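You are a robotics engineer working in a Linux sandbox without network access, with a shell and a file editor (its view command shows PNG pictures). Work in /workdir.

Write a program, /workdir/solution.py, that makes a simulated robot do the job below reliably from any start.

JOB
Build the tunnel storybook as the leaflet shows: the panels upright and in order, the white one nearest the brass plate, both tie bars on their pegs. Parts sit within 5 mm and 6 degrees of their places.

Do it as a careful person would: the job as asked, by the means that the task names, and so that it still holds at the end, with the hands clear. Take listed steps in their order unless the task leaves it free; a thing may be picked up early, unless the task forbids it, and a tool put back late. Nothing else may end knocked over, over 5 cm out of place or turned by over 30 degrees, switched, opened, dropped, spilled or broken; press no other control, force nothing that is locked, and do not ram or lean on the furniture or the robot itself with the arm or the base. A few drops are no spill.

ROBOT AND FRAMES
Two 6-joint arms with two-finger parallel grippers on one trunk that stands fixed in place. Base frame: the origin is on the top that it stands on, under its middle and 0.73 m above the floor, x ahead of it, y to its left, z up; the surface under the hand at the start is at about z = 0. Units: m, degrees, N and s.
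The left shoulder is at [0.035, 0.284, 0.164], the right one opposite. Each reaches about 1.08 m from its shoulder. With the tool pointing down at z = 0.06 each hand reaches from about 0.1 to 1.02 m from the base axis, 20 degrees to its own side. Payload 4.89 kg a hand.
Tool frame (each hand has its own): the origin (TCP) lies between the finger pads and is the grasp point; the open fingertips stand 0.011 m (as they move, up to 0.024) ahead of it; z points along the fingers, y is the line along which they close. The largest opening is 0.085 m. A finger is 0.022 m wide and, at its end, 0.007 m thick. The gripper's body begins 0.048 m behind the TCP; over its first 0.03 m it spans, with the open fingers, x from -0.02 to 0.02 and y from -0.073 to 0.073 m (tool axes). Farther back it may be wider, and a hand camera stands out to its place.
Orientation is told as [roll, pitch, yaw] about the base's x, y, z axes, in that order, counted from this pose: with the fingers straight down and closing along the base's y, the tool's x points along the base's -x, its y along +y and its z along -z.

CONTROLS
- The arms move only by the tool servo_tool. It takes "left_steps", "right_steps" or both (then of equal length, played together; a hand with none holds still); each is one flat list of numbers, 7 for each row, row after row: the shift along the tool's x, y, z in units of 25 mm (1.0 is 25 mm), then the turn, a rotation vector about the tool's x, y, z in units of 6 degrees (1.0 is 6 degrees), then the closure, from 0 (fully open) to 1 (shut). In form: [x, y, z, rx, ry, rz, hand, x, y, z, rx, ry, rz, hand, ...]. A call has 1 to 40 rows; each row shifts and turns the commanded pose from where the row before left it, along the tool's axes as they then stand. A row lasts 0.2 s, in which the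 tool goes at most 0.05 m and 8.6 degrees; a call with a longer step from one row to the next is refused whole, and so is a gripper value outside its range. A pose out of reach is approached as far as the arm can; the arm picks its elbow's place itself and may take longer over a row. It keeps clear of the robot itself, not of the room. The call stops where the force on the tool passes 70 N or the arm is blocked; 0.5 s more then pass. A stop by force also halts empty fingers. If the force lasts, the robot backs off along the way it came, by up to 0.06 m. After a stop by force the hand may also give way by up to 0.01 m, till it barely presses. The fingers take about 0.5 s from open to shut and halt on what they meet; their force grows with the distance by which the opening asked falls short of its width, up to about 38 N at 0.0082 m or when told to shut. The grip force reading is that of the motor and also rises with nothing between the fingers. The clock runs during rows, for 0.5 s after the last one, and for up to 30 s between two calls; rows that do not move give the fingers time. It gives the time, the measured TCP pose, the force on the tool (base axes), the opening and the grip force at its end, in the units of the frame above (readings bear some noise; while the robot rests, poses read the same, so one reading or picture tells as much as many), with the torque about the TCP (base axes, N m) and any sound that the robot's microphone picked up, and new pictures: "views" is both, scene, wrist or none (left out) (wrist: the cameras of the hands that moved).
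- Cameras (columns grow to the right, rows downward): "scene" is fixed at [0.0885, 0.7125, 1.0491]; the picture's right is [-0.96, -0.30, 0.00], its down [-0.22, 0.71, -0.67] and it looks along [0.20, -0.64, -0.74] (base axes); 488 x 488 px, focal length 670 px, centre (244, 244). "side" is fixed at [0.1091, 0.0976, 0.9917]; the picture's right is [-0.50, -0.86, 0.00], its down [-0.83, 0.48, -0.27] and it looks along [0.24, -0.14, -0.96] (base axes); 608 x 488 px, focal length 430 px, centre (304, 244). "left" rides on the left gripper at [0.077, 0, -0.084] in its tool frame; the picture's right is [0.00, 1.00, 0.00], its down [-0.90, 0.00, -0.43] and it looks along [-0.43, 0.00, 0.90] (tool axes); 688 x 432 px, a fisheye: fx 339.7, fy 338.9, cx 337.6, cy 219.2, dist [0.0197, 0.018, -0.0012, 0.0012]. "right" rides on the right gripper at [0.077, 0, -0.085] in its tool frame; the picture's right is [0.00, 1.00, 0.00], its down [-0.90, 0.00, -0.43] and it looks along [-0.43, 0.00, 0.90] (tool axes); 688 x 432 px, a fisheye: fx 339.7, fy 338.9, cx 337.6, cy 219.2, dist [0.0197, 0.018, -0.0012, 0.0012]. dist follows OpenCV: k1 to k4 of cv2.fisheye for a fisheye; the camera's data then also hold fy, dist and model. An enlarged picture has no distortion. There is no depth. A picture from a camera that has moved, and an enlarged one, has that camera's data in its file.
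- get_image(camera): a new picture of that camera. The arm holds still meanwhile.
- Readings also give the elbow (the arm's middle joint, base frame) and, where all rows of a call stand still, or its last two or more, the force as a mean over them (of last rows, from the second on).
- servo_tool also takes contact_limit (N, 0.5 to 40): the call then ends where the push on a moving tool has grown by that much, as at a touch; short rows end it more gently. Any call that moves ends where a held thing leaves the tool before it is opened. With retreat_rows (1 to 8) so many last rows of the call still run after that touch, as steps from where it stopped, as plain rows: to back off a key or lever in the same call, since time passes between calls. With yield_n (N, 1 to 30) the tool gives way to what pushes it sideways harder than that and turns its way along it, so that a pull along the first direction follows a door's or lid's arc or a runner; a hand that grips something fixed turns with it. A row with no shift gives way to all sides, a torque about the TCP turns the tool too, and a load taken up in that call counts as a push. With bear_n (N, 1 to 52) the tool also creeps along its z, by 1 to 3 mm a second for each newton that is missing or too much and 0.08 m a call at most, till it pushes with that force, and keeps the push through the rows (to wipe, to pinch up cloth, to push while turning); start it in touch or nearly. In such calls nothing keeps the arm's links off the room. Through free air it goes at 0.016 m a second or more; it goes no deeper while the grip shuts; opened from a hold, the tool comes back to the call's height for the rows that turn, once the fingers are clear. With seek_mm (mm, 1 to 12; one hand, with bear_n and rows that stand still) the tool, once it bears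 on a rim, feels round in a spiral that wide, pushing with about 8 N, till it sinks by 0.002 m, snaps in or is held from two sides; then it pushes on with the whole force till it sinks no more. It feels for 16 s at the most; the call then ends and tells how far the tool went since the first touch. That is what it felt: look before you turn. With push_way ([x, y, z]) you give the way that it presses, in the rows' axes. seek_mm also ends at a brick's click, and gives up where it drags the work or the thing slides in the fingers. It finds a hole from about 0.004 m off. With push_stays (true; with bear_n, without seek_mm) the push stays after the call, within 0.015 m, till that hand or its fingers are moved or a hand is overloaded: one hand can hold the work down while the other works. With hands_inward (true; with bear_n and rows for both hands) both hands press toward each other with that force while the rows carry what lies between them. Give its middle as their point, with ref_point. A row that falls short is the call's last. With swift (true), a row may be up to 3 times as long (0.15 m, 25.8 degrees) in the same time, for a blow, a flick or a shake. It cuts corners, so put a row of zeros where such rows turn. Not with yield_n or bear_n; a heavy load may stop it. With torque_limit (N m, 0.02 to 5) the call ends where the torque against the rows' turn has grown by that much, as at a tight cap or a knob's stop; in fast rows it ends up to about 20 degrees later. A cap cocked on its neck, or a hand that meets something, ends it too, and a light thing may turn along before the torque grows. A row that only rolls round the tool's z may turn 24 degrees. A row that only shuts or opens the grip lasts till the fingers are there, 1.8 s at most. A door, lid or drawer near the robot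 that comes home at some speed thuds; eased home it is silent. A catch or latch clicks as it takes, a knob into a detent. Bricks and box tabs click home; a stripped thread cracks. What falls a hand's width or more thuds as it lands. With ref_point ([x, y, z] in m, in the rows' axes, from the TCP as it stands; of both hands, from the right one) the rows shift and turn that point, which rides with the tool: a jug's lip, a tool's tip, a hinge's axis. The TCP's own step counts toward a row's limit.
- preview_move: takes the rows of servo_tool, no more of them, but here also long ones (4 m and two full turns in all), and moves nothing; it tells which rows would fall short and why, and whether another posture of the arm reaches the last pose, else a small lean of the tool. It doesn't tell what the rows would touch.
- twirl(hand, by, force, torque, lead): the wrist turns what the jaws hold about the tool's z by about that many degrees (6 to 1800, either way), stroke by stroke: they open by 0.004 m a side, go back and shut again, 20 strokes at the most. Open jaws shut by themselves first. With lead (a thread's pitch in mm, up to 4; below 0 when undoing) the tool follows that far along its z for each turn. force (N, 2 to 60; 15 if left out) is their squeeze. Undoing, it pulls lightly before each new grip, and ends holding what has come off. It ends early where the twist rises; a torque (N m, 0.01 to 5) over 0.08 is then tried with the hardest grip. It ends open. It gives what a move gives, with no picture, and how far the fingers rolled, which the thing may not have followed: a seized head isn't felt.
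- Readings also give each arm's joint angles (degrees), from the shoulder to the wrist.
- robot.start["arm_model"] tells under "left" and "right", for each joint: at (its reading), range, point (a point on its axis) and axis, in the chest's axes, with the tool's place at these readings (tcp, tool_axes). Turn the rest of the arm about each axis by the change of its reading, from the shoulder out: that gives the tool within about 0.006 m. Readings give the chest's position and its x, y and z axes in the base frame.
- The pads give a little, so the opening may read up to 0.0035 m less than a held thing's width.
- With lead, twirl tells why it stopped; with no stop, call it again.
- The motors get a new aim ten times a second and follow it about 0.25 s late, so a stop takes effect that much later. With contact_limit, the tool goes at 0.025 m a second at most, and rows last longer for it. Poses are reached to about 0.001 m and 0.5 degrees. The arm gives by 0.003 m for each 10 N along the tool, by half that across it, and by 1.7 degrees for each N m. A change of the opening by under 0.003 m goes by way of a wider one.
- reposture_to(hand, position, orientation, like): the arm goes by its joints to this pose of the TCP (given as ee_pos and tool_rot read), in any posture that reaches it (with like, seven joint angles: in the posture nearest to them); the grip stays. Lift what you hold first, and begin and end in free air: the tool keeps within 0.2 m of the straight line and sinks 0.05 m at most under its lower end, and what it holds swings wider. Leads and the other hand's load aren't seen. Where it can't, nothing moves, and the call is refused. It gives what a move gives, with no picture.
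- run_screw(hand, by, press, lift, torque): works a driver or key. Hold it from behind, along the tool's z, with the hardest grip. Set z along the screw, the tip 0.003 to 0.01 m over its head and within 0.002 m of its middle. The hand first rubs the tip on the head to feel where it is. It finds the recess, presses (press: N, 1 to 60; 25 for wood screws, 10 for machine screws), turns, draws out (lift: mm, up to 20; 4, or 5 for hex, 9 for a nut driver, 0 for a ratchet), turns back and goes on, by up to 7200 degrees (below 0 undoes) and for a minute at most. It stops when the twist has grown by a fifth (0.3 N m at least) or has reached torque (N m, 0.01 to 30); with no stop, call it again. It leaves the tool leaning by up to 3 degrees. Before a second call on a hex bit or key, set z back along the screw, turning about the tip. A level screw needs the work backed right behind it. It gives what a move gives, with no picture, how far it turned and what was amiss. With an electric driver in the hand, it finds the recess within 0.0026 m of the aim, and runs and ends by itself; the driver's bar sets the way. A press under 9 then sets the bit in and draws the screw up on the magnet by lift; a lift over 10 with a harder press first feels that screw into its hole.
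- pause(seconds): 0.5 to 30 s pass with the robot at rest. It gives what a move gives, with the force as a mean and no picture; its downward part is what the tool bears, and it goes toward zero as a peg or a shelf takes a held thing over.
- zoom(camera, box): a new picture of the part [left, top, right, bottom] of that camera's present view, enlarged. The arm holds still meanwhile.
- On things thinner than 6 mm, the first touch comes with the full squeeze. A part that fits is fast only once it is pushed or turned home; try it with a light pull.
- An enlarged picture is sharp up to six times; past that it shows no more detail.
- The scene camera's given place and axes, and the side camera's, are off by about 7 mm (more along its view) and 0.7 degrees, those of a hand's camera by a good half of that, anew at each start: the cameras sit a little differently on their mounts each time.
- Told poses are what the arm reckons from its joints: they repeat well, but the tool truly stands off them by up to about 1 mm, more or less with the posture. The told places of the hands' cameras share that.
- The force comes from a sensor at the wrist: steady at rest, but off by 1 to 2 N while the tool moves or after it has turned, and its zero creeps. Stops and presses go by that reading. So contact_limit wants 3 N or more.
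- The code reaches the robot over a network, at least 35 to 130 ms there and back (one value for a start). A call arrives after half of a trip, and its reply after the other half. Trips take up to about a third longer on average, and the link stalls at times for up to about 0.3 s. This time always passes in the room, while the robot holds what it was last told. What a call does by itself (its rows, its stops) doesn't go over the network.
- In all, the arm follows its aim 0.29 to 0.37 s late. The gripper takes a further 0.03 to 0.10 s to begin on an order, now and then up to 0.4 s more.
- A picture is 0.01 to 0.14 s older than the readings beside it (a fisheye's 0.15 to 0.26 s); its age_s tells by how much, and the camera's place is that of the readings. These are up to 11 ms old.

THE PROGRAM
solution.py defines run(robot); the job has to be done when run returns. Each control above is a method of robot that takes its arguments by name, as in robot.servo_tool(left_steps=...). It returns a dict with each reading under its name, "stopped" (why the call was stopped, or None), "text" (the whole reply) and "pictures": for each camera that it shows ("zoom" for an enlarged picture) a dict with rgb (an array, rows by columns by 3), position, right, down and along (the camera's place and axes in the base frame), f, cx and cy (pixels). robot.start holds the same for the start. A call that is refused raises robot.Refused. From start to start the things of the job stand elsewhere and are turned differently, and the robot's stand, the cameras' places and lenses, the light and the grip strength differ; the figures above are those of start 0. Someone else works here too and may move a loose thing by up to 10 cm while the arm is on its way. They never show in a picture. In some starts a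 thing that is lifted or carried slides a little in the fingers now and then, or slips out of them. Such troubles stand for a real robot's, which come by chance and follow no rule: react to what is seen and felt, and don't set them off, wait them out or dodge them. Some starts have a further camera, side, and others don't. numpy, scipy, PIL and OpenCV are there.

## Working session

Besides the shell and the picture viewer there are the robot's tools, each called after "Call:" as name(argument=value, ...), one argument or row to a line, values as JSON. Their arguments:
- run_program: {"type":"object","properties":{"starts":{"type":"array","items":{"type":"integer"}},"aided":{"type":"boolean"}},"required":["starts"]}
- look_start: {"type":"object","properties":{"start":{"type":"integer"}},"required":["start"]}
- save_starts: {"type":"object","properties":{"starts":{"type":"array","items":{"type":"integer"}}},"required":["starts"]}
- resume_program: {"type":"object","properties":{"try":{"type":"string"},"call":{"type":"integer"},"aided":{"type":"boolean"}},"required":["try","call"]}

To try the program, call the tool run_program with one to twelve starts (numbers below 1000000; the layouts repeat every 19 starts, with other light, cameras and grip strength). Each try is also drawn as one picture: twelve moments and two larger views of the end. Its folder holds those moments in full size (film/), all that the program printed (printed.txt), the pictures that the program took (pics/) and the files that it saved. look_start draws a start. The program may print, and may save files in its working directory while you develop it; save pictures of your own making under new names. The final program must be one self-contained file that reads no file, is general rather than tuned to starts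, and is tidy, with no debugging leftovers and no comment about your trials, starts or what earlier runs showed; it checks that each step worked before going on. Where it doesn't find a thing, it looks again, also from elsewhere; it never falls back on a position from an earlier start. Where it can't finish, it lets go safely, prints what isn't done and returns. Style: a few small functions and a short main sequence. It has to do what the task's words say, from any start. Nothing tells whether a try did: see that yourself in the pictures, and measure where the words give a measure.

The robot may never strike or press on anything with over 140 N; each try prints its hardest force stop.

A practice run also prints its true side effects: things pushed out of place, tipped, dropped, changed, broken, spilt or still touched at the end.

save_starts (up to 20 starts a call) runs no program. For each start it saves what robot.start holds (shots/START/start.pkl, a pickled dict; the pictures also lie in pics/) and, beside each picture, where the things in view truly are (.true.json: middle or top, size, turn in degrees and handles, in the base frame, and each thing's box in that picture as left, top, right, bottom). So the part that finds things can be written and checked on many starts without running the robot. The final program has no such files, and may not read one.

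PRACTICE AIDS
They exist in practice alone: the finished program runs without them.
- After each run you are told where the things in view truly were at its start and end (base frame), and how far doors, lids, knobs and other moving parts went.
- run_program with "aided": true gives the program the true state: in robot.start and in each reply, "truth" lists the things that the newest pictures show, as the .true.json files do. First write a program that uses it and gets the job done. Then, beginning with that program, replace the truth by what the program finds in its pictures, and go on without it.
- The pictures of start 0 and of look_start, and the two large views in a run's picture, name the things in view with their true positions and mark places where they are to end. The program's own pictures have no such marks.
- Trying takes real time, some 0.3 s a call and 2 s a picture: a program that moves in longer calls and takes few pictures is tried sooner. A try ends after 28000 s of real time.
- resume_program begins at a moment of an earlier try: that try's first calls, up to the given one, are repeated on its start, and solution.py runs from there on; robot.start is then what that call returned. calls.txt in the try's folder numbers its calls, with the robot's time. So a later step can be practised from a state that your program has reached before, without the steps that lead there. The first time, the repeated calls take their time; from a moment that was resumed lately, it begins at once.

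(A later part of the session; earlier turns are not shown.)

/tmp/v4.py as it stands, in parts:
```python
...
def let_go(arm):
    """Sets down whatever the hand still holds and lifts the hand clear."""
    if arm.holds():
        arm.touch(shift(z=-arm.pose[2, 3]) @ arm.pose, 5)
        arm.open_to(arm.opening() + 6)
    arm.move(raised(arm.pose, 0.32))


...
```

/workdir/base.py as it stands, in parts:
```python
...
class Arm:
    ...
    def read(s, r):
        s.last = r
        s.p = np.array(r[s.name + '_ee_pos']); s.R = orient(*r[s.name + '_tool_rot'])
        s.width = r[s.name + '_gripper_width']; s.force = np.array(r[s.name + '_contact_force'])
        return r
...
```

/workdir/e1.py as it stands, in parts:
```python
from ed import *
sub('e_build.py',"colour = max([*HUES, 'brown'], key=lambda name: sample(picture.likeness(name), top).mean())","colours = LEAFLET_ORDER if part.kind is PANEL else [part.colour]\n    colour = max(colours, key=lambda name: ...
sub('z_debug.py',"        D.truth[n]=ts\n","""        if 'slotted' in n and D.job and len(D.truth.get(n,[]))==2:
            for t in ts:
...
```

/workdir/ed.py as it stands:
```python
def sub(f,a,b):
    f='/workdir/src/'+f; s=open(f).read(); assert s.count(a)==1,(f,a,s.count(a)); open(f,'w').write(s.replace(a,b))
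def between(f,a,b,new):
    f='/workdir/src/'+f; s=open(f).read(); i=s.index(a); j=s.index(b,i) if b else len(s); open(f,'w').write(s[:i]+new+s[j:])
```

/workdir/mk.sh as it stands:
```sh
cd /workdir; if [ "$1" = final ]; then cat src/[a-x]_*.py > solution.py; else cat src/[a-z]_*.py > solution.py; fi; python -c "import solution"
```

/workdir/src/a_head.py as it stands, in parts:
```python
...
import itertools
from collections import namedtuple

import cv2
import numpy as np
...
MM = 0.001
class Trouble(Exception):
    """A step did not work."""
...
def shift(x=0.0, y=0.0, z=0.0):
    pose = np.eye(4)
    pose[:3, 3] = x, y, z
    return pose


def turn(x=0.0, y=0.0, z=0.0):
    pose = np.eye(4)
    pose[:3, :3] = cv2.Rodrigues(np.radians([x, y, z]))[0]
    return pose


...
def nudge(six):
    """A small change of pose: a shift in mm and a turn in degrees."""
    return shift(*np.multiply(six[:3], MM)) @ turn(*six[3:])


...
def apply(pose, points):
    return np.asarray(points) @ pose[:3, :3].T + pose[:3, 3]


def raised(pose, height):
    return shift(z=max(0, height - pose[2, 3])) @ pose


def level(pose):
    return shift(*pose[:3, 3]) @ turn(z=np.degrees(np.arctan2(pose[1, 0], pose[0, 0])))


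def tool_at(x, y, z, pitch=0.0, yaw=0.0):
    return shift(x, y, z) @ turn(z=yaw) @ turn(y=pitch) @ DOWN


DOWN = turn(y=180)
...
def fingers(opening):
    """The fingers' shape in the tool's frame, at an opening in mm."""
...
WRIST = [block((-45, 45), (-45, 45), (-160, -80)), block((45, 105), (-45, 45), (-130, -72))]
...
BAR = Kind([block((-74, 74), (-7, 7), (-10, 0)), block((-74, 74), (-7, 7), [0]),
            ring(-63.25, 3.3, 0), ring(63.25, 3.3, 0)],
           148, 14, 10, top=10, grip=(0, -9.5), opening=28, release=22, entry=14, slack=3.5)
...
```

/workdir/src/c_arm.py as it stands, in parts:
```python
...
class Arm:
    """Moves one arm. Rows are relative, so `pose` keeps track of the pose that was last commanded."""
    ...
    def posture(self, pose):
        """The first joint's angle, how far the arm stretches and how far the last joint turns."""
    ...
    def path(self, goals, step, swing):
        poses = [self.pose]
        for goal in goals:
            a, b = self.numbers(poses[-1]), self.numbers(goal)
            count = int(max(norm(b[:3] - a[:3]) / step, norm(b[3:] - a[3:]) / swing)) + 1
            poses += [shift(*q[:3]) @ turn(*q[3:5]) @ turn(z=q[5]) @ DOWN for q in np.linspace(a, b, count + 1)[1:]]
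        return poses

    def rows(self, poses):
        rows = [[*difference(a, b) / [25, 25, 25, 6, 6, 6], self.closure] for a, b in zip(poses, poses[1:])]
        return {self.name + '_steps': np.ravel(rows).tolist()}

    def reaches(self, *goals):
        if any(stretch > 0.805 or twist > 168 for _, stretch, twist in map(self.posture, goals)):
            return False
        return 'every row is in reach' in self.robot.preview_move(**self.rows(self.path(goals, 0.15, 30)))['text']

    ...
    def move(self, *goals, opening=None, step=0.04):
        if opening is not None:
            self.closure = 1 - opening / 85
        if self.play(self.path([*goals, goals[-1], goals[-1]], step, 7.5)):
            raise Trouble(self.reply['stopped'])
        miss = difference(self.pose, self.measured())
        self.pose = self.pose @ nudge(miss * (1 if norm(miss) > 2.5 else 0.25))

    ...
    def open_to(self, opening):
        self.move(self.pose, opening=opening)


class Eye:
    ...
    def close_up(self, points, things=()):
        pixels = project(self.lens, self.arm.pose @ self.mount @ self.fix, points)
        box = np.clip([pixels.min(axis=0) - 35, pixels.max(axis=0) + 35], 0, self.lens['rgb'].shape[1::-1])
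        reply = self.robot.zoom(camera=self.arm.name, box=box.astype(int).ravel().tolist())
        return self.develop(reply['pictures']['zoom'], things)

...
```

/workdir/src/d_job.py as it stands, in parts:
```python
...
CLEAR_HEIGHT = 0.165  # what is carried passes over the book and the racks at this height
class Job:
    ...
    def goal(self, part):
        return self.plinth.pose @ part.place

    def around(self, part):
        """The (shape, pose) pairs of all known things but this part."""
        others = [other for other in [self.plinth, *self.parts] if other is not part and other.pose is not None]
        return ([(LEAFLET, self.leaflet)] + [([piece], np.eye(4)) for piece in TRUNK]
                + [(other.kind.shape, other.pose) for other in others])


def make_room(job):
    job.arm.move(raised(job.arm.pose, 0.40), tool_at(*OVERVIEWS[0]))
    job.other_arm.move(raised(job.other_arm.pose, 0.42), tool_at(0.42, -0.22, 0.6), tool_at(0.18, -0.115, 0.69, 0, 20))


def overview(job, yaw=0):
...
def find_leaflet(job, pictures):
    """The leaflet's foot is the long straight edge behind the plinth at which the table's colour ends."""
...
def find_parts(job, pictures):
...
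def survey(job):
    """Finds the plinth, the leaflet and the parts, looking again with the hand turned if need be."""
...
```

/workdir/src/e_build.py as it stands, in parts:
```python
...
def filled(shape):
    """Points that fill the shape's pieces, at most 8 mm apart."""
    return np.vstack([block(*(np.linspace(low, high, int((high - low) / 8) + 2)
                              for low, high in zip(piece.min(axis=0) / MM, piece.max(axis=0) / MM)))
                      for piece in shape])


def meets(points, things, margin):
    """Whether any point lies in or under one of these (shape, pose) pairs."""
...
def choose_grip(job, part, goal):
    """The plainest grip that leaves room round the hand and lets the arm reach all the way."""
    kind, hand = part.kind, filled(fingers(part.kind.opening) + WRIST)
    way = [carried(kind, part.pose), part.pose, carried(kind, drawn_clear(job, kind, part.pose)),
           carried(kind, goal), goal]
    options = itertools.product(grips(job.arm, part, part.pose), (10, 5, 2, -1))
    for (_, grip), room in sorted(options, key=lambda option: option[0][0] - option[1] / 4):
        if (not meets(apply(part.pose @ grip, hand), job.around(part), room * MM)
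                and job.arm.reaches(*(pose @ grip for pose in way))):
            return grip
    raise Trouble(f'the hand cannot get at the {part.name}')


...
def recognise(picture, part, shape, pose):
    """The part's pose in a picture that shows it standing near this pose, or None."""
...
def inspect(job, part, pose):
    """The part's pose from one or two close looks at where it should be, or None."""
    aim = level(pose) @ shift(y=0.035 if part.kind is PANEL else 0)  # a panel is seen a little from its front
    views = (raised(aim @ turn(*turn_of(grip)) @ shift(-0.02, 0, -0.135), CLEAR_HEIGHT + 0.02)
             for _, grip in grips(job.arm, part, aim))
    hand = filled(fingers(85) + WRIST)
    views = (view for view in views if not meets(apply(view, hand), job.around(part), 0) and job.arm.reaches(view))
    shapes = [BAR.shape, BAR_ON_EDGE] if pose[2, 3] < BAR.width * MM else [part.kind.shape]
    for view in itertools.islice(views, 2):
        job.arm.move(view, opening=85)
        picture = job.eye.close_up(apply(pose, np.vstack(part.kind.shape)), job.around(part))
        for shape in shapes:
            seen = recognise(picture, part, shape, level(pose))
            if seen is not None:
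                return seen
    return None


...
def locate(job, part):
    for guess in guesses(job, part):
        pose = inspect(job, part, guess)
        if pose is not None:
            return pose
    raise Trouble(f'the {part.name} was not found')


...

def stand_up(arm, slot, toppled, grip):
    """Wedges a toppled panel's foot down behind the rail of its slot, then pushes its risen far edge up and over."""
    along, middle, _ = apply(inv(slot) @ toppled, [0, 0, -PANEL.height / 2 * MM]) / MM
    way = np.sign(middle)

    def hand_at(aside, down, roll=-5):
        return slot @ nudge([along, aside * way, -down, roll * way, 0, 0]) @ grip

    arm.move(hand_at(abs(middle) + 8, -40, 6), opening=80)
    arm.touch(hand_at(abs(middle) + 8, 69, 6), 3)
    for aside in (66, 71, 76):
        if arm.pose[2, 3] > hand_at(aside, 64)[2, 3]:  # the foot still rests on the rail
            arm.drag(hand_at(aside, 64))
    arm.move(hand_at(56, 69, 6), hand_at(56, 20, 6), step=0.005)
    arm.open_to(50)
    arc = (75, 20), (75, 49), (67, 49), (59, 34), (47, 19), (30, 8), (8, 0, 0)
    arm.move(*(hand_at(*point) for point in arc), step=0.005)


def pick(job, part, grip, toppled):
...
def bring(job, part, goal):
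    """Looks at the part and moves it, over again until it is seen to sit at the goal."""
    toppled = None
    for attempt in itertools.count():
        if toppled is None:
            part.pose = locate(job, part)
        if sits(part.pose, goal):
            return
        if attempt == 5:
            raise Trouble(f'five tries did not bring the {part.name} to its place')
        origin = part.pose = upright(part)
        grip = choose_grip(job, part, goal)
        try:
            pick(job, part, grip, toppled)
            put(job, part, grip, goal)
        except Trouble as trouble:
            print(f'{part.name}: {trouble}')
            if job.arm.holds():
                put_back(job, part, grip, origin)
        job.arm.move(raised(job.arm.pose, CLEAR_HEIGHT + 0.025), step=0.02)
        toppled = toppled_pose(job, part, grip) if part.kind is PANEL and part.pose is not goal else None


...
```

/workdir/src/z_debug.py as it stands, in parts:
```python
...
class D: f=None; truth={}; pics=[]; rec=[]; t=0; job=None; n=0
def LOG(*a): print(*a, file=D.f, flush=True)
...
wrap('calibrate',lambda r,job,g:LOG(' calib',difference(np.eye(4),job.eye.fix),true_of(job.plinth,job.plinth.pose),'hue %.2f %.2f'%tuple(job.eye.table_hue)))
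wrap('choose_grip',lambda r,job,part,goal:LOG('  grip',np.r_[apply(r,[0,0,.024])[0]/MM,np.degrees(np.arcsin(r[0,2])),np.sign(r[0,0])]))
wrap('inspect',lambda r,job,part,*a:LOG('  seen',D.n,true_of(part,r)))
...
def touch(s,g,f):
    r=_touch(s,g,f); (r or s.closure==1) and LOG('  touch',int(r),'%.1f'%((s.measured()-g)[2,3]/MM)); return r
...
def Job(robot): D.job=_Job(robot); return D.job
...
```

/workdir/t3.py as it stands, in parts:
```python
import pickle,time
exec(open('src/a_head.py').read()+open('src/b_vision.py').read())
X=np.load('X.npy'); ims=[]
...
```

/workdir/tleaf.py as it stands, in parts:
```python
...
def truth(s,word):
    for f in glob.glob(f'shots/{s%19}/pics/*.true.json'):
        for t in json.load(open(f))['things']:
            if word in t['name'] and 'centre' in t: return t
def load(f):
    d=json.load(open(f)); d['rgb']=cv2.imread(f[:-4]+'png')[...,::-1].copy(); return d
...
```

Call:
resume_program(
  try="067_start111",
  call=18,
)

```text
start 111: the program ran to its end; ended at 35 s after 336 calls; force stops 0; side effects: none; picture: runs/068_start111/film.png
truly, at the start (base frame, m): black pleated side middle [0.431, 0.191, 0.069], turned -164.0 degrees; black pleated side middle [0.433, -0.35, 0.069], turned 166.0 degrees; white painted panel middle [0.342, -0.326, 0.051], turned -104.0 degrees; green painted panel middle [0.253, 0.141, 0.051], turned -74.0 degrees; yellow painted panel middle [0.254, -0.304, 0.051], turned -104.0 degrees; teal painted panel middle [0.383, 0.178, 0.051], turned -74.0 degrees; pink painted panel middle [0.385, -0.337, 0.051], turned -104.0 degrees; blue painted panel middle [0.297, 0.154, 0.051], turned -74.0 degrees; red painted panel middle [0.298, -0.315, 0.051], turned -104.0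 degrees; orange painted panel middle [0.34, 0.166, 0.051], turned -74.0 degrees; dark tie bar middle [0.191, -0.019, 0.005], turned -124.0 degrees; dark tie bar middle [0.145, -0.186, 0.005], turned 175.0 degrees; storybook leaflet middle [0.605, -0.14, 0.133], turned -93.0 degrees; slotted rack middle [0.348, 0.168, 0.01], turned -74.0 degrees; brown front cover middle [0.49, 0.442, 0.014], turned -90.0 degrees; orange page flap middle [0.405, 0.42, 0.012], turned to -0.0 degrees (shut 180.0, open 0.0)
truly, at the end (base frame, m): black pleated side middle [0.431, 0.191, 0.069], turned -164.0 degrees; black pleated side middle [0.433, -0.35, 0.069], turned 166.0 degrees; white painted panel middle [0.342, -0.326, 0.051], turned -104.0 degrees; green painted panel middle [0.253, 0.141, 0.051], turned -74.0 degrees; yellow painted panel middle [0.254, -0.304, 0.051], turned -104.0 degrees; teal painted panel middle [0.383, 0.178, 0.051], turned -74.0 degrees; pink painted panel middle [0.385, -0.337, 0.051], turned -104.0 degrees; blue painted panel middle [0.297, 0.154, 0.051], turned -74.0 degrees; red painted panel middle [0.298, -0.315, 0.051], turned -104.0 degrees; orange painted panel middle [0.34, 0.166, 0.051], turned -74.0 degrees; dark tie bar middle [0.191, -0.019, 0.005], turned -124.0 degrees; dark tie bar middle [0.145, -0.186, 0.005], turned 175.0 degrees; storybook leaflet middle [0.605, -0.14, 0.133], turned -93.0 degrees; dark wooden plinth middle [0.34, -0.062, 0.019], turned -90.0 degrees; slotted rack middle [0.349, -0.328, 0.01], turned -104.0 degrees
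truly, parts that move: orange page flap turns from 180 (shut) to 0 (open) degrees: -0 at the start, -0 to -0 on the way, -0 at the end
left hand would fall short: row 6 (row 6: the arm would meet the robot's body; short by 0.075 m and 0.0 degrees; no clear posture reaches the last pose from here)
left hand would fall short: row 5, 6 (row 5: the arm would meet the other arm; short by 0.059 m and 0.0 degrees; another posture of the arm reaches the last pose)
left hand would fall short: row 4, 5, 6 (row 4: the arm would meet the other arm; short by 0.035 m and 1.0 degrees; no clear posture reaches the last pose from here; it does with the tool turned by [-21.0, 21.0, 0.0] degrees about the base axes)
left hand would fall short: row 5 (row 5: the arm would meet the other arm; short by 0.072 m and 0.0 degrees; no clear posture reaches the last pose from here; it does with the tool turned by [-15.0, 0.0, 0.0] degrees about the base axes)
left hand would fall short: row 6, 7, 8, 9 (row 6: the arm would meet the other arm; short by 0.009 m and 3.0 degrees; no clear posture reaches the last pose from here)
```

```bash
cd /workdir && python - <<'E'
L=open('runs/068_start111/o.txt').read().split('\n')
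B=[L[i*5:i*5+5] for i in range(12)]
for k in range(0,12,4):
    for r in range(5): print(''.join(b[r].ljust(34) for b in B[k:k+4]))
E
```

```text
z 0.025 pitch 0 yaw 0             z 0.025 pitch 0 yaw 90            z 0.025 pitch 0 yaw -90           z 0.025 pitch 24 yaw 0            
   -0.1 X  .  .  .  .  .  .          -0.1 X t.  .  .  .  .  .          -0.1 X  .  .  .  .  .  .          -0.1 X  .  .  .  .  .  .       
   -0.18 X  .  .  .  .  .  .         -0.18 X t. t.  .  .  .  .         -0.18 .  .  .  .  .  .  .         -0.18 .  .  .  .  .  .  .      
   -0.26 X  X  X  X  .  .  .         -0.26 X tX tX  X  .  .  .         -0.26 X  X  X  .  .  .  .         -0.26 X  X  X  X  .  .  .      
   -0.34 X  X  X  X  X  X  X         -0.34 X tX tX tX  X  X  X         -0.34 X  X  X  X  X  X  X         -0.34 X  X  X  X  X  .  .      
z 0.025 pitch 24 yaw 180          z 0.025 pitch 40 yaw 0            z 0.2 pitch 0 yaw 0               z 0.2 pitch 0 yaw 90              
   -0.1 X  .  .  .  .  .  .          -0.1 X  .  .  .  .  .  .          -0.1 .  .  .  .  .  .  .          -0.1 . t.  .  .  .  .  .       
   -0.18 .  .  .  .  .  .  .         -0.18 .  .  .  .  .  .  .         -0.18 .  .  .  .  .  .  .         -0.18 . t. t.  .  .  .  .      
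   -0.26 X  X  X  X  .  .  .         -0.26 X  X  X  .  .  .  .         -0.26 X  X  .  .  .  .  .         -0.26 X tX tX  .  .  .  .      
   -0.34 X  X  X  X  X  .  .         -0.34 X  X  X  X  X  .  .         -0.34 X  X  X  X  .  .  .         -0.34 X tX tX tX  X  .  .      
z 0.2 pitch 0 yaw -90             z 0.2 pitch 24 yaw 0              z 0.2 pitch 24 yaw 180            z 0.2 pitch 40 yaw 0              
   -0.1 .  .  .  .  .  .  .          -0.1 .  .  .  .  .  .  .          -0.1 .  .  .  .  .  .  .          -0.1 .  .  .  .  .  .  .       
   -0.18 .  .  .  .  .  .  .         -0.18 .  .  .  .  .  .  .         -0.18 .  .  .  .  .  .  .         -0.18 .  .  .  .  .  .  .      
   -0.26 X  X  X  .  .  .  .         -0.26 X  X  .  .  .  .  .         -0.26 X  X  .  .  .  .  .         -0.26 X  X  .  .  .  .  .      
   -0.34 X  X  X  X  X  .  .         -0.34 X  X  X  X  .  .  .         -0.34 X  X  X  X  .  .  .         -0.34 X  X  X  X  .  .  .      
```

```bash
cd /workdir && cp -r src src_v7b && python - <<'E'
from ed import *
sub('e_build.py','''lets the arm reach all the way."""''','''lets the arm reach all the way, or None."""''')
sub('e_build.py',"""            return grip
    raise Trouble(f'the hand cannot get at the {part.name}')
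""","""            return grip
    return None
""")
sub('e_build.py',"""def stand_up(""",'''def rake_out(job, bar):
    """With the shut fingers leaning in behind it, draws a bar out into the open; returns whether that was possible."""
    arm, hand = job.arm, filled(fingers(0) + WRIST)
    for way, yaw in itertools.product((1, -1), (0, 180)):
        behind, drawn = (bar.pose @ nudge([0, y * way, -4, 25 * way, 0, 0]) @ nudge([0, 0, 24, 0, 0, yaw]) @ DOWN
                         for y in (24, -12))
        if (not any(meets(apply(pose, hand), job.around(bar), 2 * MM) for pose in (behind, drawn))
                and arm.reaches(raised(behind, CLEAR_HEIGHT), behind, drawn)):
            arm.move(raised(behind, CLEAR_HEIGHT), opening=0)
            if not arm.touch(behind, 4) and not arm.touch(drawn, 4):
                bar.pose = bar.pose @ shift(y=-30 * way * MM)
            arm.move(raised(arm.pose, CLEAR_HEIGHT + 0.025), step=0.02)
            return True
    return False


def stand_up(''')
sub('e_build.py',"""        grip = choose_grip(job, part, goal)
""","""        grip = choose_grip(job, part, goal)
        if grip is None:
            if part.kind is BAR and rake_out(job, part):
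                continue
            raise Trouble(f'the hand cannot get at the {part.name}')
""")
sub('z_debug.py',"lambda r,job,part,goal:LOG('  grip',","lambda r,job,part,goal:LOG('  NOGRIP') if r is None else LOG('  grip',")
E
cat > src/y_test.py <<'E'
def run(robot):
    import glob
    robot.start['arm_model']=pickle.load(open(glob.glob('/workdir/shots/*/start.pkl')[0],'rb'))['arm_model']
    robot.start['pictures']=robot.get_image(camera='left')['pictures']
    job=Job(robot); job.arm.move(raised(job.arm.pose,.3)); pics=overview(job)
    job.plinth.pose=shift(*D.truth['dark wooden plinth'][0]['centre'][:2],.032)
    job.leaflet=find_leaflet(job,pics); LOG('calib',job.leaflet[:3,3]*1000)
    for p in job.parts[:-2]: p.built,p.pose=True,job.goal(p)
    find_parts(job,pics)
    try:
        for p in sorted(job.parts[-2:],key=lambda p:p.pose[1,3] if p.pose is not None else 0): bring(job,p,job.goal(p)); p.built=True
    except Trouble as t: print(t)
    let_go(job.arm)
E
cp src/y_test.py y_resume7.txt; sh mk.sh
```

```text
(no output)
```

Call:
resume_program(
  try="067_start111",
  call=274,
  aided=true,
)

```text
start 111: the program ran to its end; ended at 773 s after 107 calls; force stops 5, the hardest at 94 N; side effects: none; picture: runs/069_start111/film.png
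truly, at the start (base frame, m): black pleated side middle [0.431, 0.191, 0.069], turned -164.0 degrees; black pleated side middle [0.433, -0.35, 0.069], turned 166.0 degrees; white painted panel middle [0.342, -0.326, 0.051], turned -104.0 degrees; green painted panel middle [0.253, 0.141, 0.051], turned -74.0 degrees; yellow painted panel middle [0.254, -0.304, 0.051], turned -104.0 degrees; teal painted panel middle [0.383, 0.178, 0.051], turned -74.0 degrees; pink painted panel middle [0.385, -0.337, 0.051], turned -104.0 degrees; blue painted panel middle [0.297, 0.154, 0.051], turned -74.0 degrees; red painted panel middle [0.298, -0.315, 0.051], turned -104.0 degrees; orange painted panel middle [0.34, 0.166, 0.051], turned -74.0 degrees; dark tie bar middle [0.191, -0.019, 0.005], turned -124.0 degrees; dark tie bar middle [0.145, -0.186, 0.005], turned 175.0 degrees; storybook leaflet middle [0.605, -0.14, 0.133], turned -93.0 degrees; slotted rack middle [0.348, 0.168, 0.01], turned -74.0 degrees; brown front cover middle [0.49, 0.442, 0.014], turned -90.0 degrees; orange page flap middle [0.405, 0.42, 0.012], turned to -0.0 degrees (shut 180.0, open 0.0)
truly, at the end (base frame, m): black pleated side middle [0.431, 0.191, 0.069], turned -164.0 degrees; black pleated side middle [0.433, -0.35, 0.069], turned 166.0 degrees; white painted panel middle [0.342, -0.326, 0.051], turned -104.0 degrees; green painted panel middle [0.253, 0.141, 0.051], turned -74.0 degrees; yellow painted panel middle [0.254, -0.304, 0.051], turned -104.0 degrees; teal painted panel middle [0.383, 0.178, 0.051], turned -74.0 degrees; pink painted panel middle [0.385, -0.337, 0.051], turned -104.0 degrees; blue painted panel middle [0.297, 0.154, 0.051], turned -74.0 degrees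; red painted panel middle [0.298, -0.315, 0.051], turned -104.0 degrees; orange painted panel middle [0.34, 0.166, 0.051], turned -74.0 degrees; dark tie bar middle [0.171, -0.089, 0.005], turned -87.0 degrees; dark tie bar middle [0.067, -0.185, 0.005], turned 173.0 degrees; dark wooden plinth middle [0.34, -0.062, 0.019], turned -90.0 degrees; slotted rack middle [0.349, -0.328, 0.01], turned -104.0 degrees
truly, parts that move: orange page flap turns from 180 (shut) to 0 (open) degrees: -0 at the start, -0 to -0 on the way, -0 at the end
front tie bar: nothing bears it at its place
front tie bar: it does not sit squarely in the fingers
front tie bar: stopped in row 2 (left hand): the held thing left the tool; the commanded pose is now the measured one
front tie bar: nothing bears it at its place
front tie bar: nothing bears it at its place
five tries did not bring the front tie bar to its place
```

```bash
cd /workdir && grep -v -e rough -e fine -e cand runs/069_start111/o.txt | head -30 | cut -c1-200
```

```text
calib [ 558. -152.    0.]
# 18 front tie bar
  seen 21 [-2.9  1.5 -0.   0.2  0. ]
  grip [-0. -0.  1.]
  SLID 28 [ 4.  -0.9  1.1 -0.1 -1. ] w 13.899999999999999 z 0.220
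  held 30 [-1.  -1.2  0. ] err [-4.3  0.1 -1.8  0.   1. ]
  touch 0 -0.1
  ! 32 put nothing bears it at its place
  touch 1 24.0
  seen 40 [-2.2  1.4 -0.1 -0.   0. ]
  grip [-0. -0.  1.]
  MOVED 43 dark tie bar [[0.171, -0.089, 0.005], [0.143, -0.189, 0.005]] -> [0.068, -0.178, 0.005] 175.0 0
  SLID 45 [78.8 -2.6  0.6 -1.2 -0. ] w 13.899999999999999 z 0.024
  ! 49 held_pose it does not sit squarely in the fingers
  ! 49 put it does not sit squarely in the fingers
  touch 1 23.9
  seen 57 [-2.4  1.1 -0.1 -0.6  0. ]
  grip [-0. -0.  1.]
  touch 1 -0.9
   SOUND 63 heard: thud
  SLID 63 [   3.4    0.2 -190.9   -0.3   -0. ] w 0.0 z 0.220
   STOP 64 stopped in row 2 (left hand): the held thing left the tool; the commanded pose is now the measured one
  SLID 64 [   4.7    1.7 -195.     0.9   -0. ] w 0.0 z 0.220
  ! 64 put stopped in row 2 (left hand): the held thing left the tool; the commanded pose is now the measured one
  seen 68 [-2.8  1.5 -0.1  0.1  0. ]
  grip [-0. -0.  1.]
  SLID 73 [ 2.1 -0.1  1.5  0.4 -2. ] w 13.899999999999999 z 0.024
  held 77 [-1.  -0.9  0. ] err [-4.8  0.8 -2.5  0.2  2. ]
  touch 0 -0.9
  ! 79 put nothing bears it at its place
```

View /workdir/runs/069_start111/film.png

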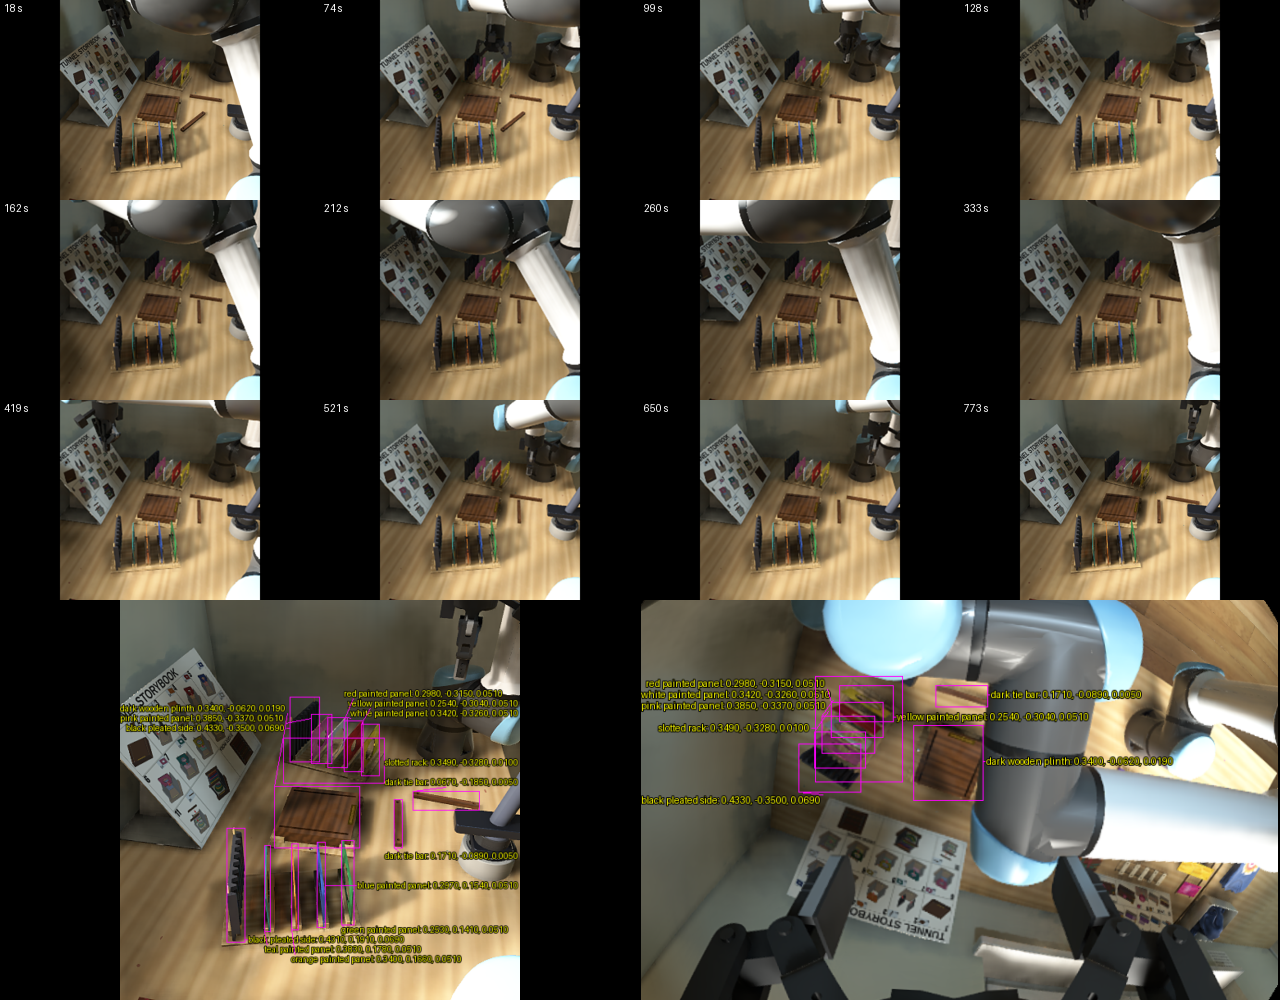

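```bash
cd /workdir && grep -c STOP runs/069_start111/o.txt; cat > src/y_test.py <<'E'
def run(robot):
    job=Job(robot); make_room(job); survey(job); arm=job.arm
    bar=min(job.parts[-2:],key=lambda p:p.pose[1,3]); home=level(locate(job,bar))
    for x,y,yaw,d in ((60,-215,0,45),(80,-215,-12,80),(60,-215,5,110),(115,-110,-135,60)):
        try:
            spot=nudge([x,y,10,0,0,yaw]); bring(job,bar,spot)
            a,b=(spot@nudge([0,v,-4,-25,0,0])@nudge([0,0,24,0,0,0])@DOWN for v in (24,14-d))
            arm.move(raised(a,.17),opening=0); arm.touch(a,4); LOG('staged',arm.touch(b,4)); arm.move(arm.pose@shift(y=.01),raised(a,.17))
            bar.pose=spot@shift(y=-d*MM)
            bring(job,bar,home); print('fetched',x,y,d)
        except Trouble as t: print(t); break
    let_go(job.arm)
E
cp src/y_test.py y_rake.txt; sh mk.sh
```

```text
1
```

Call:
run_program(
  starts=[111],
  aided=true,
)

```text
start 111: the program ran to its end; ended at 231 s after 107 calls; force stops 0; side effects: none; picture: runs/070_start111/film.png
truly, at the start (base frame, m): black pleated side middle [0.431, 0.191, 0.069], turned -164.0 degrees; black pleated side middle [0.433, -0.35, 0.069], turned 166.0 degrees; white painted panel middle [0.342, -0.326, 0.051], turned -104.0 degrees; green painted panel middle [0.253, 0.141, 0.051], turned -74.0 degrees; yellow painted panel middle [0.254, -0.304, 0.051], turned -104.0 degrees; teal painted panel middle [0.383, 0.178, 0.051], turned -74.0 degrees; pink painted panel middle [0.385, -0.337, 0.051], turned -104.0 degrees; blue painted panel middle [0.297, 0.154, 0.051], turned -74.0 degrees; red painted panel middle [0.298, -0.315, 0.051], turned -104.0 degrees; orange painted panel middle [0.34, 0.166, 0.051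], turned -74.0 degrees; dark tie bar middle [0.191, -0.019, 0.005], turned -124.0 degrees; dark tie bar middle [0.145, -0.186, 0.005], turned 175.0 degrees; storybook leaflet middle [0.605, -0.14, 0.133], turned -93.0 degrees; slotted rack middle [0.348, 0.168, 0.01], turned -74.0 degrees; brown front cover middle [0.49, 0.442, 0.014], turned -90.0 degrees; orange page flap middle [0.405, 0.42, 0.012], turned to -0.0 degrees (shut 180.0, open 0.0)
truly, at the end (base frame, m): black pleated side middle [0.431, 0.191, 0.069], turned -164.0 degrees; black pleated side middle [0.433, -0.35, 0.069], turned 166.0 degrees; white painted panel middle [0.342, -0.326, 0.051], turned -104.0 degrees; green painted panel middle [0.253, 0.141, 0.051], turned -74.0 degrees; yellow painted panel middle [0.254, -0.304, 0.051], turned -104.0 degrees; teal painted panel middle [0.383, 0.178, 0.051], turned -74.0 degrees; pink painted panel middle [0.385, -0.337, 0.051], turned -104.0 degrees; blue painted panel middle [0.297, 0.154, 0.051], turned -74.0 degrees; red painted panel middle [0.298, -0.315, 0.051], turned -104.0 degrees; orange painted panel middle [0.34, 0.166, 0.051], turned -74.0 degrees; dark tie bar middle [0.191, -0.019, 0.005], turned -124.0 degrees; dark tie bar middle [0.13, -0.192, 0.005], turned -152.0 degrees; dark wooden plinth middle [0.34, -0.062, 0.019], turned -90.0 degrees; slotted rack middle [0.349, -0.328, 0.01], turned -104.0 degrees
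truly, parts that move: orange page flap turns from 180 (shut) to 0 (open) degrees: -0 at the start, -0 to -0 on the way, -0 at the end
front tie bar: stopped in row 27 (left hand): the held thing left the tool; the commanded pose is now the measured one
stopped in row 4 (left hand): the arm was blocked (arm near the other arm); the commanded pose is now the measured one
```

```bash
cd /workdir && grep -v -e rough -e fine -e cand runs/070_start111/o.txt | cut -c1-200; tail -32 runs/070_start111/calls.txt | tr '\n' ';'
```

```text
 calib [ 0.7 -2.1 -3.3 -0.  -0.  -0.1] [-0.5 -1.9  0.5 -0.1  0. ] hue 0.16 -0.32
  seen 37 [0.9 1.  0.1 0.2 0. ]
# 37 front tie bar
  seen 40 [1.  1.1 0.1 0.3 0. ]
  grip [-0. -0.  1.]
  held 49 [0.9 1.2 0. ] err [ 0.  -0.1  0.5  0.3  0. ]
  touch 1 10.6
  seen 56 [-0.5 -1.2  0.  -0.2  0. ]
  SLID 57 [   0.1  -39.4 -145.2   -0.2   -0. ] w 0.0 z 0.170
  SLID 59 [  0.2  23.4 -13.5  -0.2  -0. ] w 0.0 z 0.028
  touch 0 -2.8
  SLID 60 [ 0.6 16.1 -9.9 -0.2 -0. ] w 0.0 z 0.028
  touch 0 -3.1
staged False
  SLID 61 [   0.3    5.5 -162.4   -0.2   -0. ] w 0.0 z 0.170
# 61 front tie bar
  seen 77 None
  seen 96 [-0.6 -1.4  0.  -0.3  0. ]
  grip [ 0.  0. -1.]
   STOP 103 stopped in row 27 (left hand): the held thing left the tool; the commanded pose is now the measured one
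   SOUND 103 heard: thud
  SLID 103 [  13.     4.6 -192.8   28.1   -0. ] w 0.0 z 0.217
  ! 103 put stopped in row 27 (left hand): the held thing left the tool; the commanded pose is now the measured one
   STOP 106 stopped in row 4 (left hand): the arm was blocked (arm near the other arm); the commanded pose is now the measured one
  ! 106 inspect stopped in row 4 (left hand): the arm was blocked (arm near the other arm); the commanded pose is now the measured one
END calls 107 t 231.2 real 252 cpu 85
76 152.1 s servo_tool;77 152.1 s zoom;78 154.6 s servo_tool;79 154.6 s preview_move;80 158.8 s servo_tool;81 158.8 s get_image;82 158.9 s preview_move;83 161.0 s servo_tool;84 161.1 s get_image;85 161.1 s preview_move;86 163.1 s servo_tool;87 163.1 s get_image;88 163.2 s preview_move;89 165.1 s servo_tool;90 165.2 s get_image;91 165.2 s preview_move;92 167.6 s servo_tool;93 167.6 s get_image;94 197.7 s preview_move;95 201.0 s servo_tool;96 201.1 s zoom;97 201.8 s preview_move;98 203.3 s servo_tool;99 212.1 s servo_tool;100 216.2 s servo_tool;101 217.9 s servo_tool;102 220.9 s servo_tool;103 226.7 s servo_tool;104 228.0 s servo_tool;105 228.1 s preview_move;106 229.3 s servo_tool;107 231.2 s servo_tool;
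```

View /workdir/runs/070_start111/film.png

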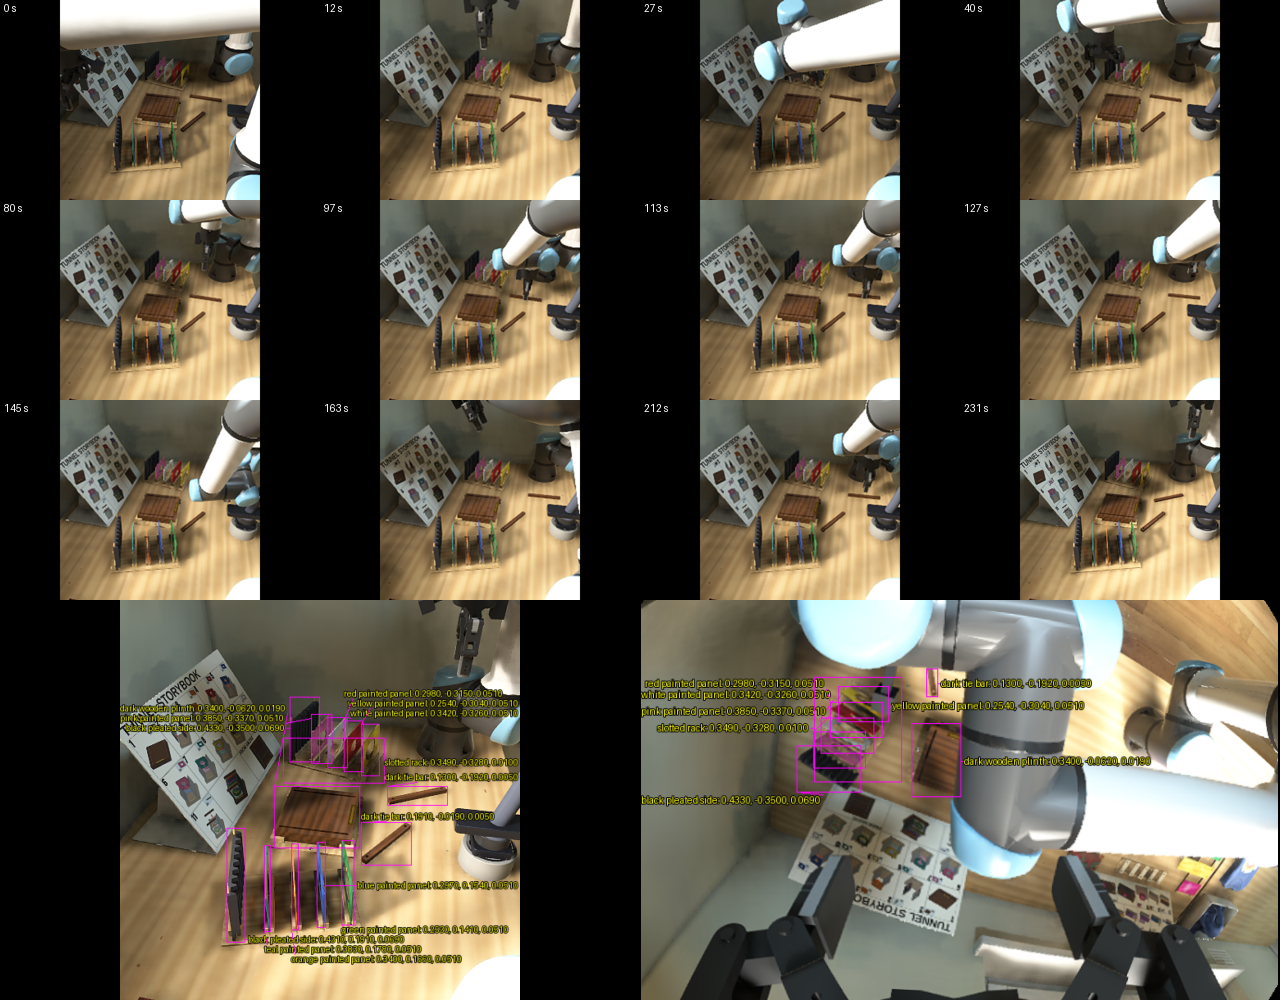

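```bash
cd /workdir && python - <<'E'
from ed import *
sub('a_head.py',"from collections import namedtuple\n","from collections import namedtuple\nfrom contextlib import suppress\n")
sub('e_build.py',"""        job.arm.move(view, opening=85)
        picture = job.eye.close_up(apply(pose, np.vstack(part.kind.shape)), job.around(part))
        for shape in shapes:
            seen = recognise(picture, part, shape, level(pose))
            if seen is not None:
                return seen
""","""        with suppress(Trouble):  # a blocked way or a hidden part calls for the next view
            job.arm.move(view, opening=85)
            picture = job.eye.close_up(apply(pose, np.vstack(part.kind.shape)), job.around(part))
            for shape in shapes:
                seen = recognise(picture, part, shape, level(pose))
                if seen is not None:
                    return seen
""")
E
cat > src/y_test.py <<'E'
def run(robot):
    job=Job(robot); make_room(job); survey(job); arm=job.arm
    bar=min(job.parts[-2:],key=lambda p:p.pose[1,3]); home=level(locate(job,bar))
    for x,y,yaw in ((56,-254,-15),(60,-280,0),(70,-305,-5),(58,-45,-128)):
        try:
            bar.pose=level(locate(job,bar)); grip=choose_grip(job,bar,home); pick(job,bar,grip,None); D.part=None
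            flip=turn(z=0 if bar.pose[0,0]>0 else 180)
            spot=nudge([x,y,10,0,0,yaw]); a=spot@nudge([0,0,3,-25,0,0])@flip@grip
            LOG('reach',arm.reaches(raised(a,.2),a))
            b=spot@nudge([0,40,8,-25,0,0])@flip@grip
            if yaw<-90: a=spot@flip@grip; b=spot@nudge([0,30,8,0,0,0])@flip@grip
            arm.move(raised(b,.2),b); LOG('staged',arm.touch(a,4)); arm.open_to(26); arm.move(arm.pose@shift(z=-.04),raised(b,.19))
            bar.pose=spot
            bring(job,bar,home); print('fetched',x,y)
        except Trouble as t: print('!',t); let_go(arm)
    let_go(job.arm)
E
cp src/y_test.py y_rake.txt; sh mk.sh
```

```text
(no output)
```

Call:
run_program(
  starts=[16],
  aided=true,
)

```text
start 16: the program crashed; ended at 284 s after 914 calls; force stops 0; side effects: none; picture: runs/071_start16/film.png
truly, at the start (base frame, m): black pleated side middle [0.431, 0.191, 0.069], turned -164.0 degrees; black pleated side middle [0.433, -0.35, 0.069], turned 166.0 degrees; white painted panel middle [0.342, -0.326, 0.051], turned -104.0 degrees; green painted panel middle [0.253, 0.141, 0.051], turned -74.0 degrees; yellow painted panel middle [0.254, -0.304, 0.051], turned -104.0 degrees; teal painted panel middle [0.383, 0.178, 0.051], turned -74.0 degrees; pink painted panel middle [0.385, -0.337, 0.051], turned -104.0 degrees; blue painted panel middle [0.297, 0.154, 0.051], turned -74.0 degrees; red painted panel middle [0.298, -0.315, 0.051], turned -104.0 degrees; orange painted panel middle [0.34, 0.166, 0.051], turned -74.0 degrees; dark tie bar middle [0.191, -0.019, 0.005], turned -124.0 degrees; dark tie bar middle [0.145, -0.186, 0.005], turned 175.0 degrees; storybook leaflet middle [0.605, -0.14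, 0.133], turned -93.0 degrees; slotted rack middle [0.349, -0.328, 0.01], turned -104.0 degrees; dark wooden plinth middle [0.34, -0.062, 0.019], turned -90.0 degrees; brown front cover middle [0.49, 0.442, 0.014], turned -90.0 degrees
truly, at the end (base frame, m): black pleated side middle [0.431, 0.191, 0.069], turned -164.0 degrees; black pleated side middle [0.433, -0.35, 0.069], turned 166.0 degrees; white painted panel middle [0.342, -0.326, 0.051], turned -104.0 degrees; green painted panel middle [0.253, 0.141, 0.051], turned -74.0 degrees; yellow painted panel middle [0.254, -0.304, 0.051], turned -104.0 degrees; teal painted panel middle [0.383, 0.178, 0.051], turned -74.0 degrees; pink painted panel middle [0.385, -0.337, 0.051], turned -104.0 degrees; blue painted panel middle [0.297, 0.154, 0.051], turned -74.0 degrees; red painted panel middle [0.298, -0.315, 0.051], turned -104.0 degrees; orange painted panel middle [0.34, 0.166, 0.051], turned -74.0 degrees; dark tie bar middle [0.191, -0.019, 0.005], turned -124.0 degrees; dark tie bar middle [0.058, -0.269, 0.005], turned 1.0 degrees; slotted rack middle [0.349, -0.328, 0.01], turned -104.0 degrees; dark wooden plinth middle [0.34, -0.062, 0.019], turned -90.0 degrees
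fetched 56 -254
! the hand cannot get at the front tie bar
Traceback (most recent call last):
  File "solution.py", line 1052, in run
    try: _run(Spy(robot))
         ~~~~^^^^^^^^^^^^
  File "solution.py", line 949, in run
    bar.pose=level(locate(job,bar)); grip=choose_grip(job,bar,home); pick(job,bar,grip,None); D.part=None
                                                                     ~~~~^^^^^^^^^^^^^^^^^^^
  File "solution.py", line 1005, in g
    try: r=f(*a,**k)
           ~^^^^^^^^
  File "solution.py", line 1035, in pick
    def pick(job,part,grip,top): D.part,D.grip,D.e=(part if top is None else None),grip,np.zeros(5); _pick(job,part,grip,top); D.part=part
                                                                                                     ~~~~~^^^^^^^^^^^^^^^^^^^
  File "solution.py", line 819, in pick
    arm, kind, tool = job.arm, part.kind, part.pose @ grip
                                          ~~~~~~~~~~^~~~~~
ValueError: matmul: Input operand 1 does not have enough dimensions (has 0, gufunc core with signature (n?,k),(k,m?)->(n?,m?) requires 1)
```

```bash
cd /workdir && grep -v -e rough -e fine -e cand runs/071_start16/o.txt | cut -c1-200 | head -50
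```

```text
 calib [-1.1  3.3 -6.   0.1 -0.1  0.1] [ 0.3 -1.2  0.3 -0.   0. ] hue 0.14 -0.24
  seen 37 [-0.2  0.6  0.   0.4  0. ]
  seen 40 [-0.1  0.7  0.   0.4  0. ]
  grip [-0. -0.  1.]
  touch 1 -0.7
reach True
  touch 1 0.8
staged True
# 51 front tie bar
  seen 54 [ 0.4 -0.4  0.1  0.   0. ]
  grip [17. -8. -1.]
  held 80 [2.2 0.6 0. ] err [0.6 0.  0.3 0.4 0. ]
  touch 1 10.5
  seen 87 [0.3 1.5 0.1 0.3 0. ]
  seen 90 [0.1 1.4 0.2 0.3 0. ]
  grip [ 0.  0. -1.]
reach False
  touch 1 6.5
staged True
  MOVED 100 dark tie bar [[0.191, -0.019, 0.005], [0.06, -0.265, 0.015]] -> [0.058, -0.269, 0.005] 1.0 0
# 101 front tie bar
   STOP 106 stopped in row 4 (left hand): the arm was blocked (arm near the other arm); the commanded pose is now the measured one
  seen 130 [ 0.4 -1.4  0.1  0.1  0. ]
  NOGRIP
  seen 530 [ 0.6 -1.3  0.1  0.1  0. ]
  NOGRIP
Traceback (most recent call last):
  File "solution.py", line 1052, in run
    try: _run(Spy(robot))
         ~~~~^^^^^^^^^^^^
  File "solution.py", line 949, in run
    bar.pose=level(locate(job,bar)); grip=choose_grip(job,bar,home); pick(job,bar,grip,None); D.part=None
                                                                     ~~~~^^^^^^^^^^^^^^^^^^^
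  File "solution.py", line 1005, in g
    try: r=f(*a,**k)
           ~^^^^^^^^
  File "solution.py", line 1035, in pick
    def pick(job,part,grip,top): D.part,D.grip,D.e=(part if top is None else None),grip,np.zeros(5); _pick(job,part,grip,top); D.part=part
                                                                                                     ~~~~~^^^^^^^^^^^^^^^^^^^
  File "solution.py", line 819, in pick
    arm, kind, tool = job.arm, part.kind, part.pose @ grip
                                          ~~~~~~~~~~^~~~~~
ValueError: matmul: Input operand 1 does not have enough dimensions (has 0, gufunc core with signature (n?,k),(k,m?)->(n?,m?) requires 1)

END calls 914 t 242.4 real 2137 cpu 61
```

```bash
cd /workdir; cat > src/y_test.py <<'E'
def run(robot):
    import glob
    robot.start['arm_model']=pickle.load(open(glob.glob('/workdir/shots/*/start.pkl')[0],'rb'))['arm_model']
    arm=Arm(robot,'left'); arm.move(tool_at(.2,-.15,.25),opening=0)
    for x in (60,120):
      for lean in (25,40,55):
        row=[]
        for yaw in (0,180,-90):
            best=None
            for y in (-275,-295,-315,-335):
                g=nudge([x,y,6,-lean,0,0])@nudge([0,0,24,0,0,yaw])@DOWN
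                t=robot.preview_move(**arm.rows(arm.path([shift(y=.05,z=.15)@g,shift(y=.03,z=.02)@g,shift(z=.015)@g,g],.15,30)))['text']
                if 'every row is in reach' not in t: break
                best=y
            row.append((yaw,best,t.split('would ')[-1][:22] if 'short' in t else '', int(arm.posture(g)[2])))
        LOG(x,lean,row)
E
sh mk.sh
```

```text
(no output)
```

Call:
resume_program(
  try="067_start111",
  call=18,
)

```text
start 111: the program ran to its end; ended at 23 s after 39 calls; force stops 0; side effects: none; picture: runs/072_start111/film.png
truly, at the start (base frame, m): black pleated side middle [0.431, 0.191, 0.069], turned -164.0 degrees; black pleated side middle [0.433, -0.35, 0.069], turned 166.0 degrees; white painted panel middle [0.342, -0.326, 0.051], turned -104.0 degrees; green painted panel middle [0.253, 0.141, 0.051], turned -74.0 degrees; yellow painted panel middle [0.254, -0.304, 0.051], turned -104.0 degrees; teal painted panel middle [0.383, 0.178, 0.051], turned -74.0 degrees; pink painted panel middle [0.385, -0.337, 0.051], turned -104.0 degrees; blue painted panel middle [0.297, 0.154, 0.051], turned -74.0 degrees; red painted panel middle [0.298, -0.315, 0.051], turned -104.0 degrees; orange painted panel middle [0.34, 0.166, 0.051], turned -74.0 degrees; dark tie bar middle [0.191, -0.019, 0.005], turned -124.0 degrees; dark tie bar middle [0.145, -0.186, 0.005], turned 175.0 degrees; storybook leaflet middle [0.605, -0.14, 0.133], turned -93.0 degrees; slotted rack middle [0.348, 0.168, 0.01], turned -74.0 degrees; brown front cover middle [0.49, 0.442, 0.014], turned -90.0 degrees; orange page flap middle [0.405, 0.42, 0.012], turned to -0.0 degrees (shut 180.0, open 0.0)
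truly, at the end (base frame, m): black pleated side middle [0.431, 0.191, 0.069], turned -164.0 degrees; black pleated side middle [0.433, -0.35, 0.069], turned 166.0 degrees; white painted panel middle [0.342, -0.326, 0.051], turned -104.0 degrees; green painted panel middle [0.253, 0.141, 0.051], turned -74.0 degrees; yellow painted panel middle [0.254, -0.304, 0.051], turned -104.0 degrees; teal painted panel middle [0.383, 0.178, 0.051], turned -74.0 degrees; pink painted panel middle [0.385, -0.337, 0.051], turned -104.0 degrees; blue painted panel middle [0.297, 0.154, 0.051], turned -74.0 degrees; red painted panel middle [0.298, -0.315, 0.051], turned -104.0 degrees; orange painted panel middle [0.34, 0.166, 0.051], turned -74.0 degrees; dark tie bar middle [0.191, -0.019, 0.005], turned -124.0 degrees; dark tie bar middle [0.145, -0.186, 0.005], turned 175.0 degrees; dark wooden plinth middle [0.34, -0.062, 0.019], turned -90.0 degrees; slotted rack middle [0.349, -0.328, 0.01], turned -104.0 degrees; slotted rack middle [0.348, 0.168, 0.01], turned -74.0 degrees; storybook leaflet middle [0.605, -0.14, 0.133], turned -93.0 degrees
truly, parts that move: orange page flap turns from 180 (shut) to 0 (open) degrees: -0 at the start, -0 to -0 on the way, -0 at the end
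```

```bash
cd /workdir && cat runs/072_start111/o.txt
```

```text
60 25 [(0, -275, 'meet the other arm; sh', 78), (180, -275, 'meet the other arm; sh', 101), (-90, -275, 'meet the other arm; sh', 11)]
60 40 [(0, None, "meet the robot's body;", 78), (180, None, "meet the robot's body;", 101), (-90, None, "meet the robot's body;", 11)]
60 55 [(0, None, "meet the robot's body;", 80), (180, None, "meet the robot's body;", 99), (-90, None, "meet the robot's body;", 9)]
120 25 [(0, -295, 'meet the other arm; sh', 73), (180, -315, "meet the robot's body;", 105), (-90, -315, "meet the robot's body;", 15)]
120 40 [(0, -315, "meet the robot's body;", 75), (180, -315, "meet the robot's body;", 104), (-90, -315, "meet the robot's body;", 14)]
120 55 [(0, None, "meet the robot's body;", 76), (180, None, "meet the robot's body;", 103), (-90, None, "meet the robot's body;", 13)]
END calls 39 t 21.1 real 8 cpu 0
```

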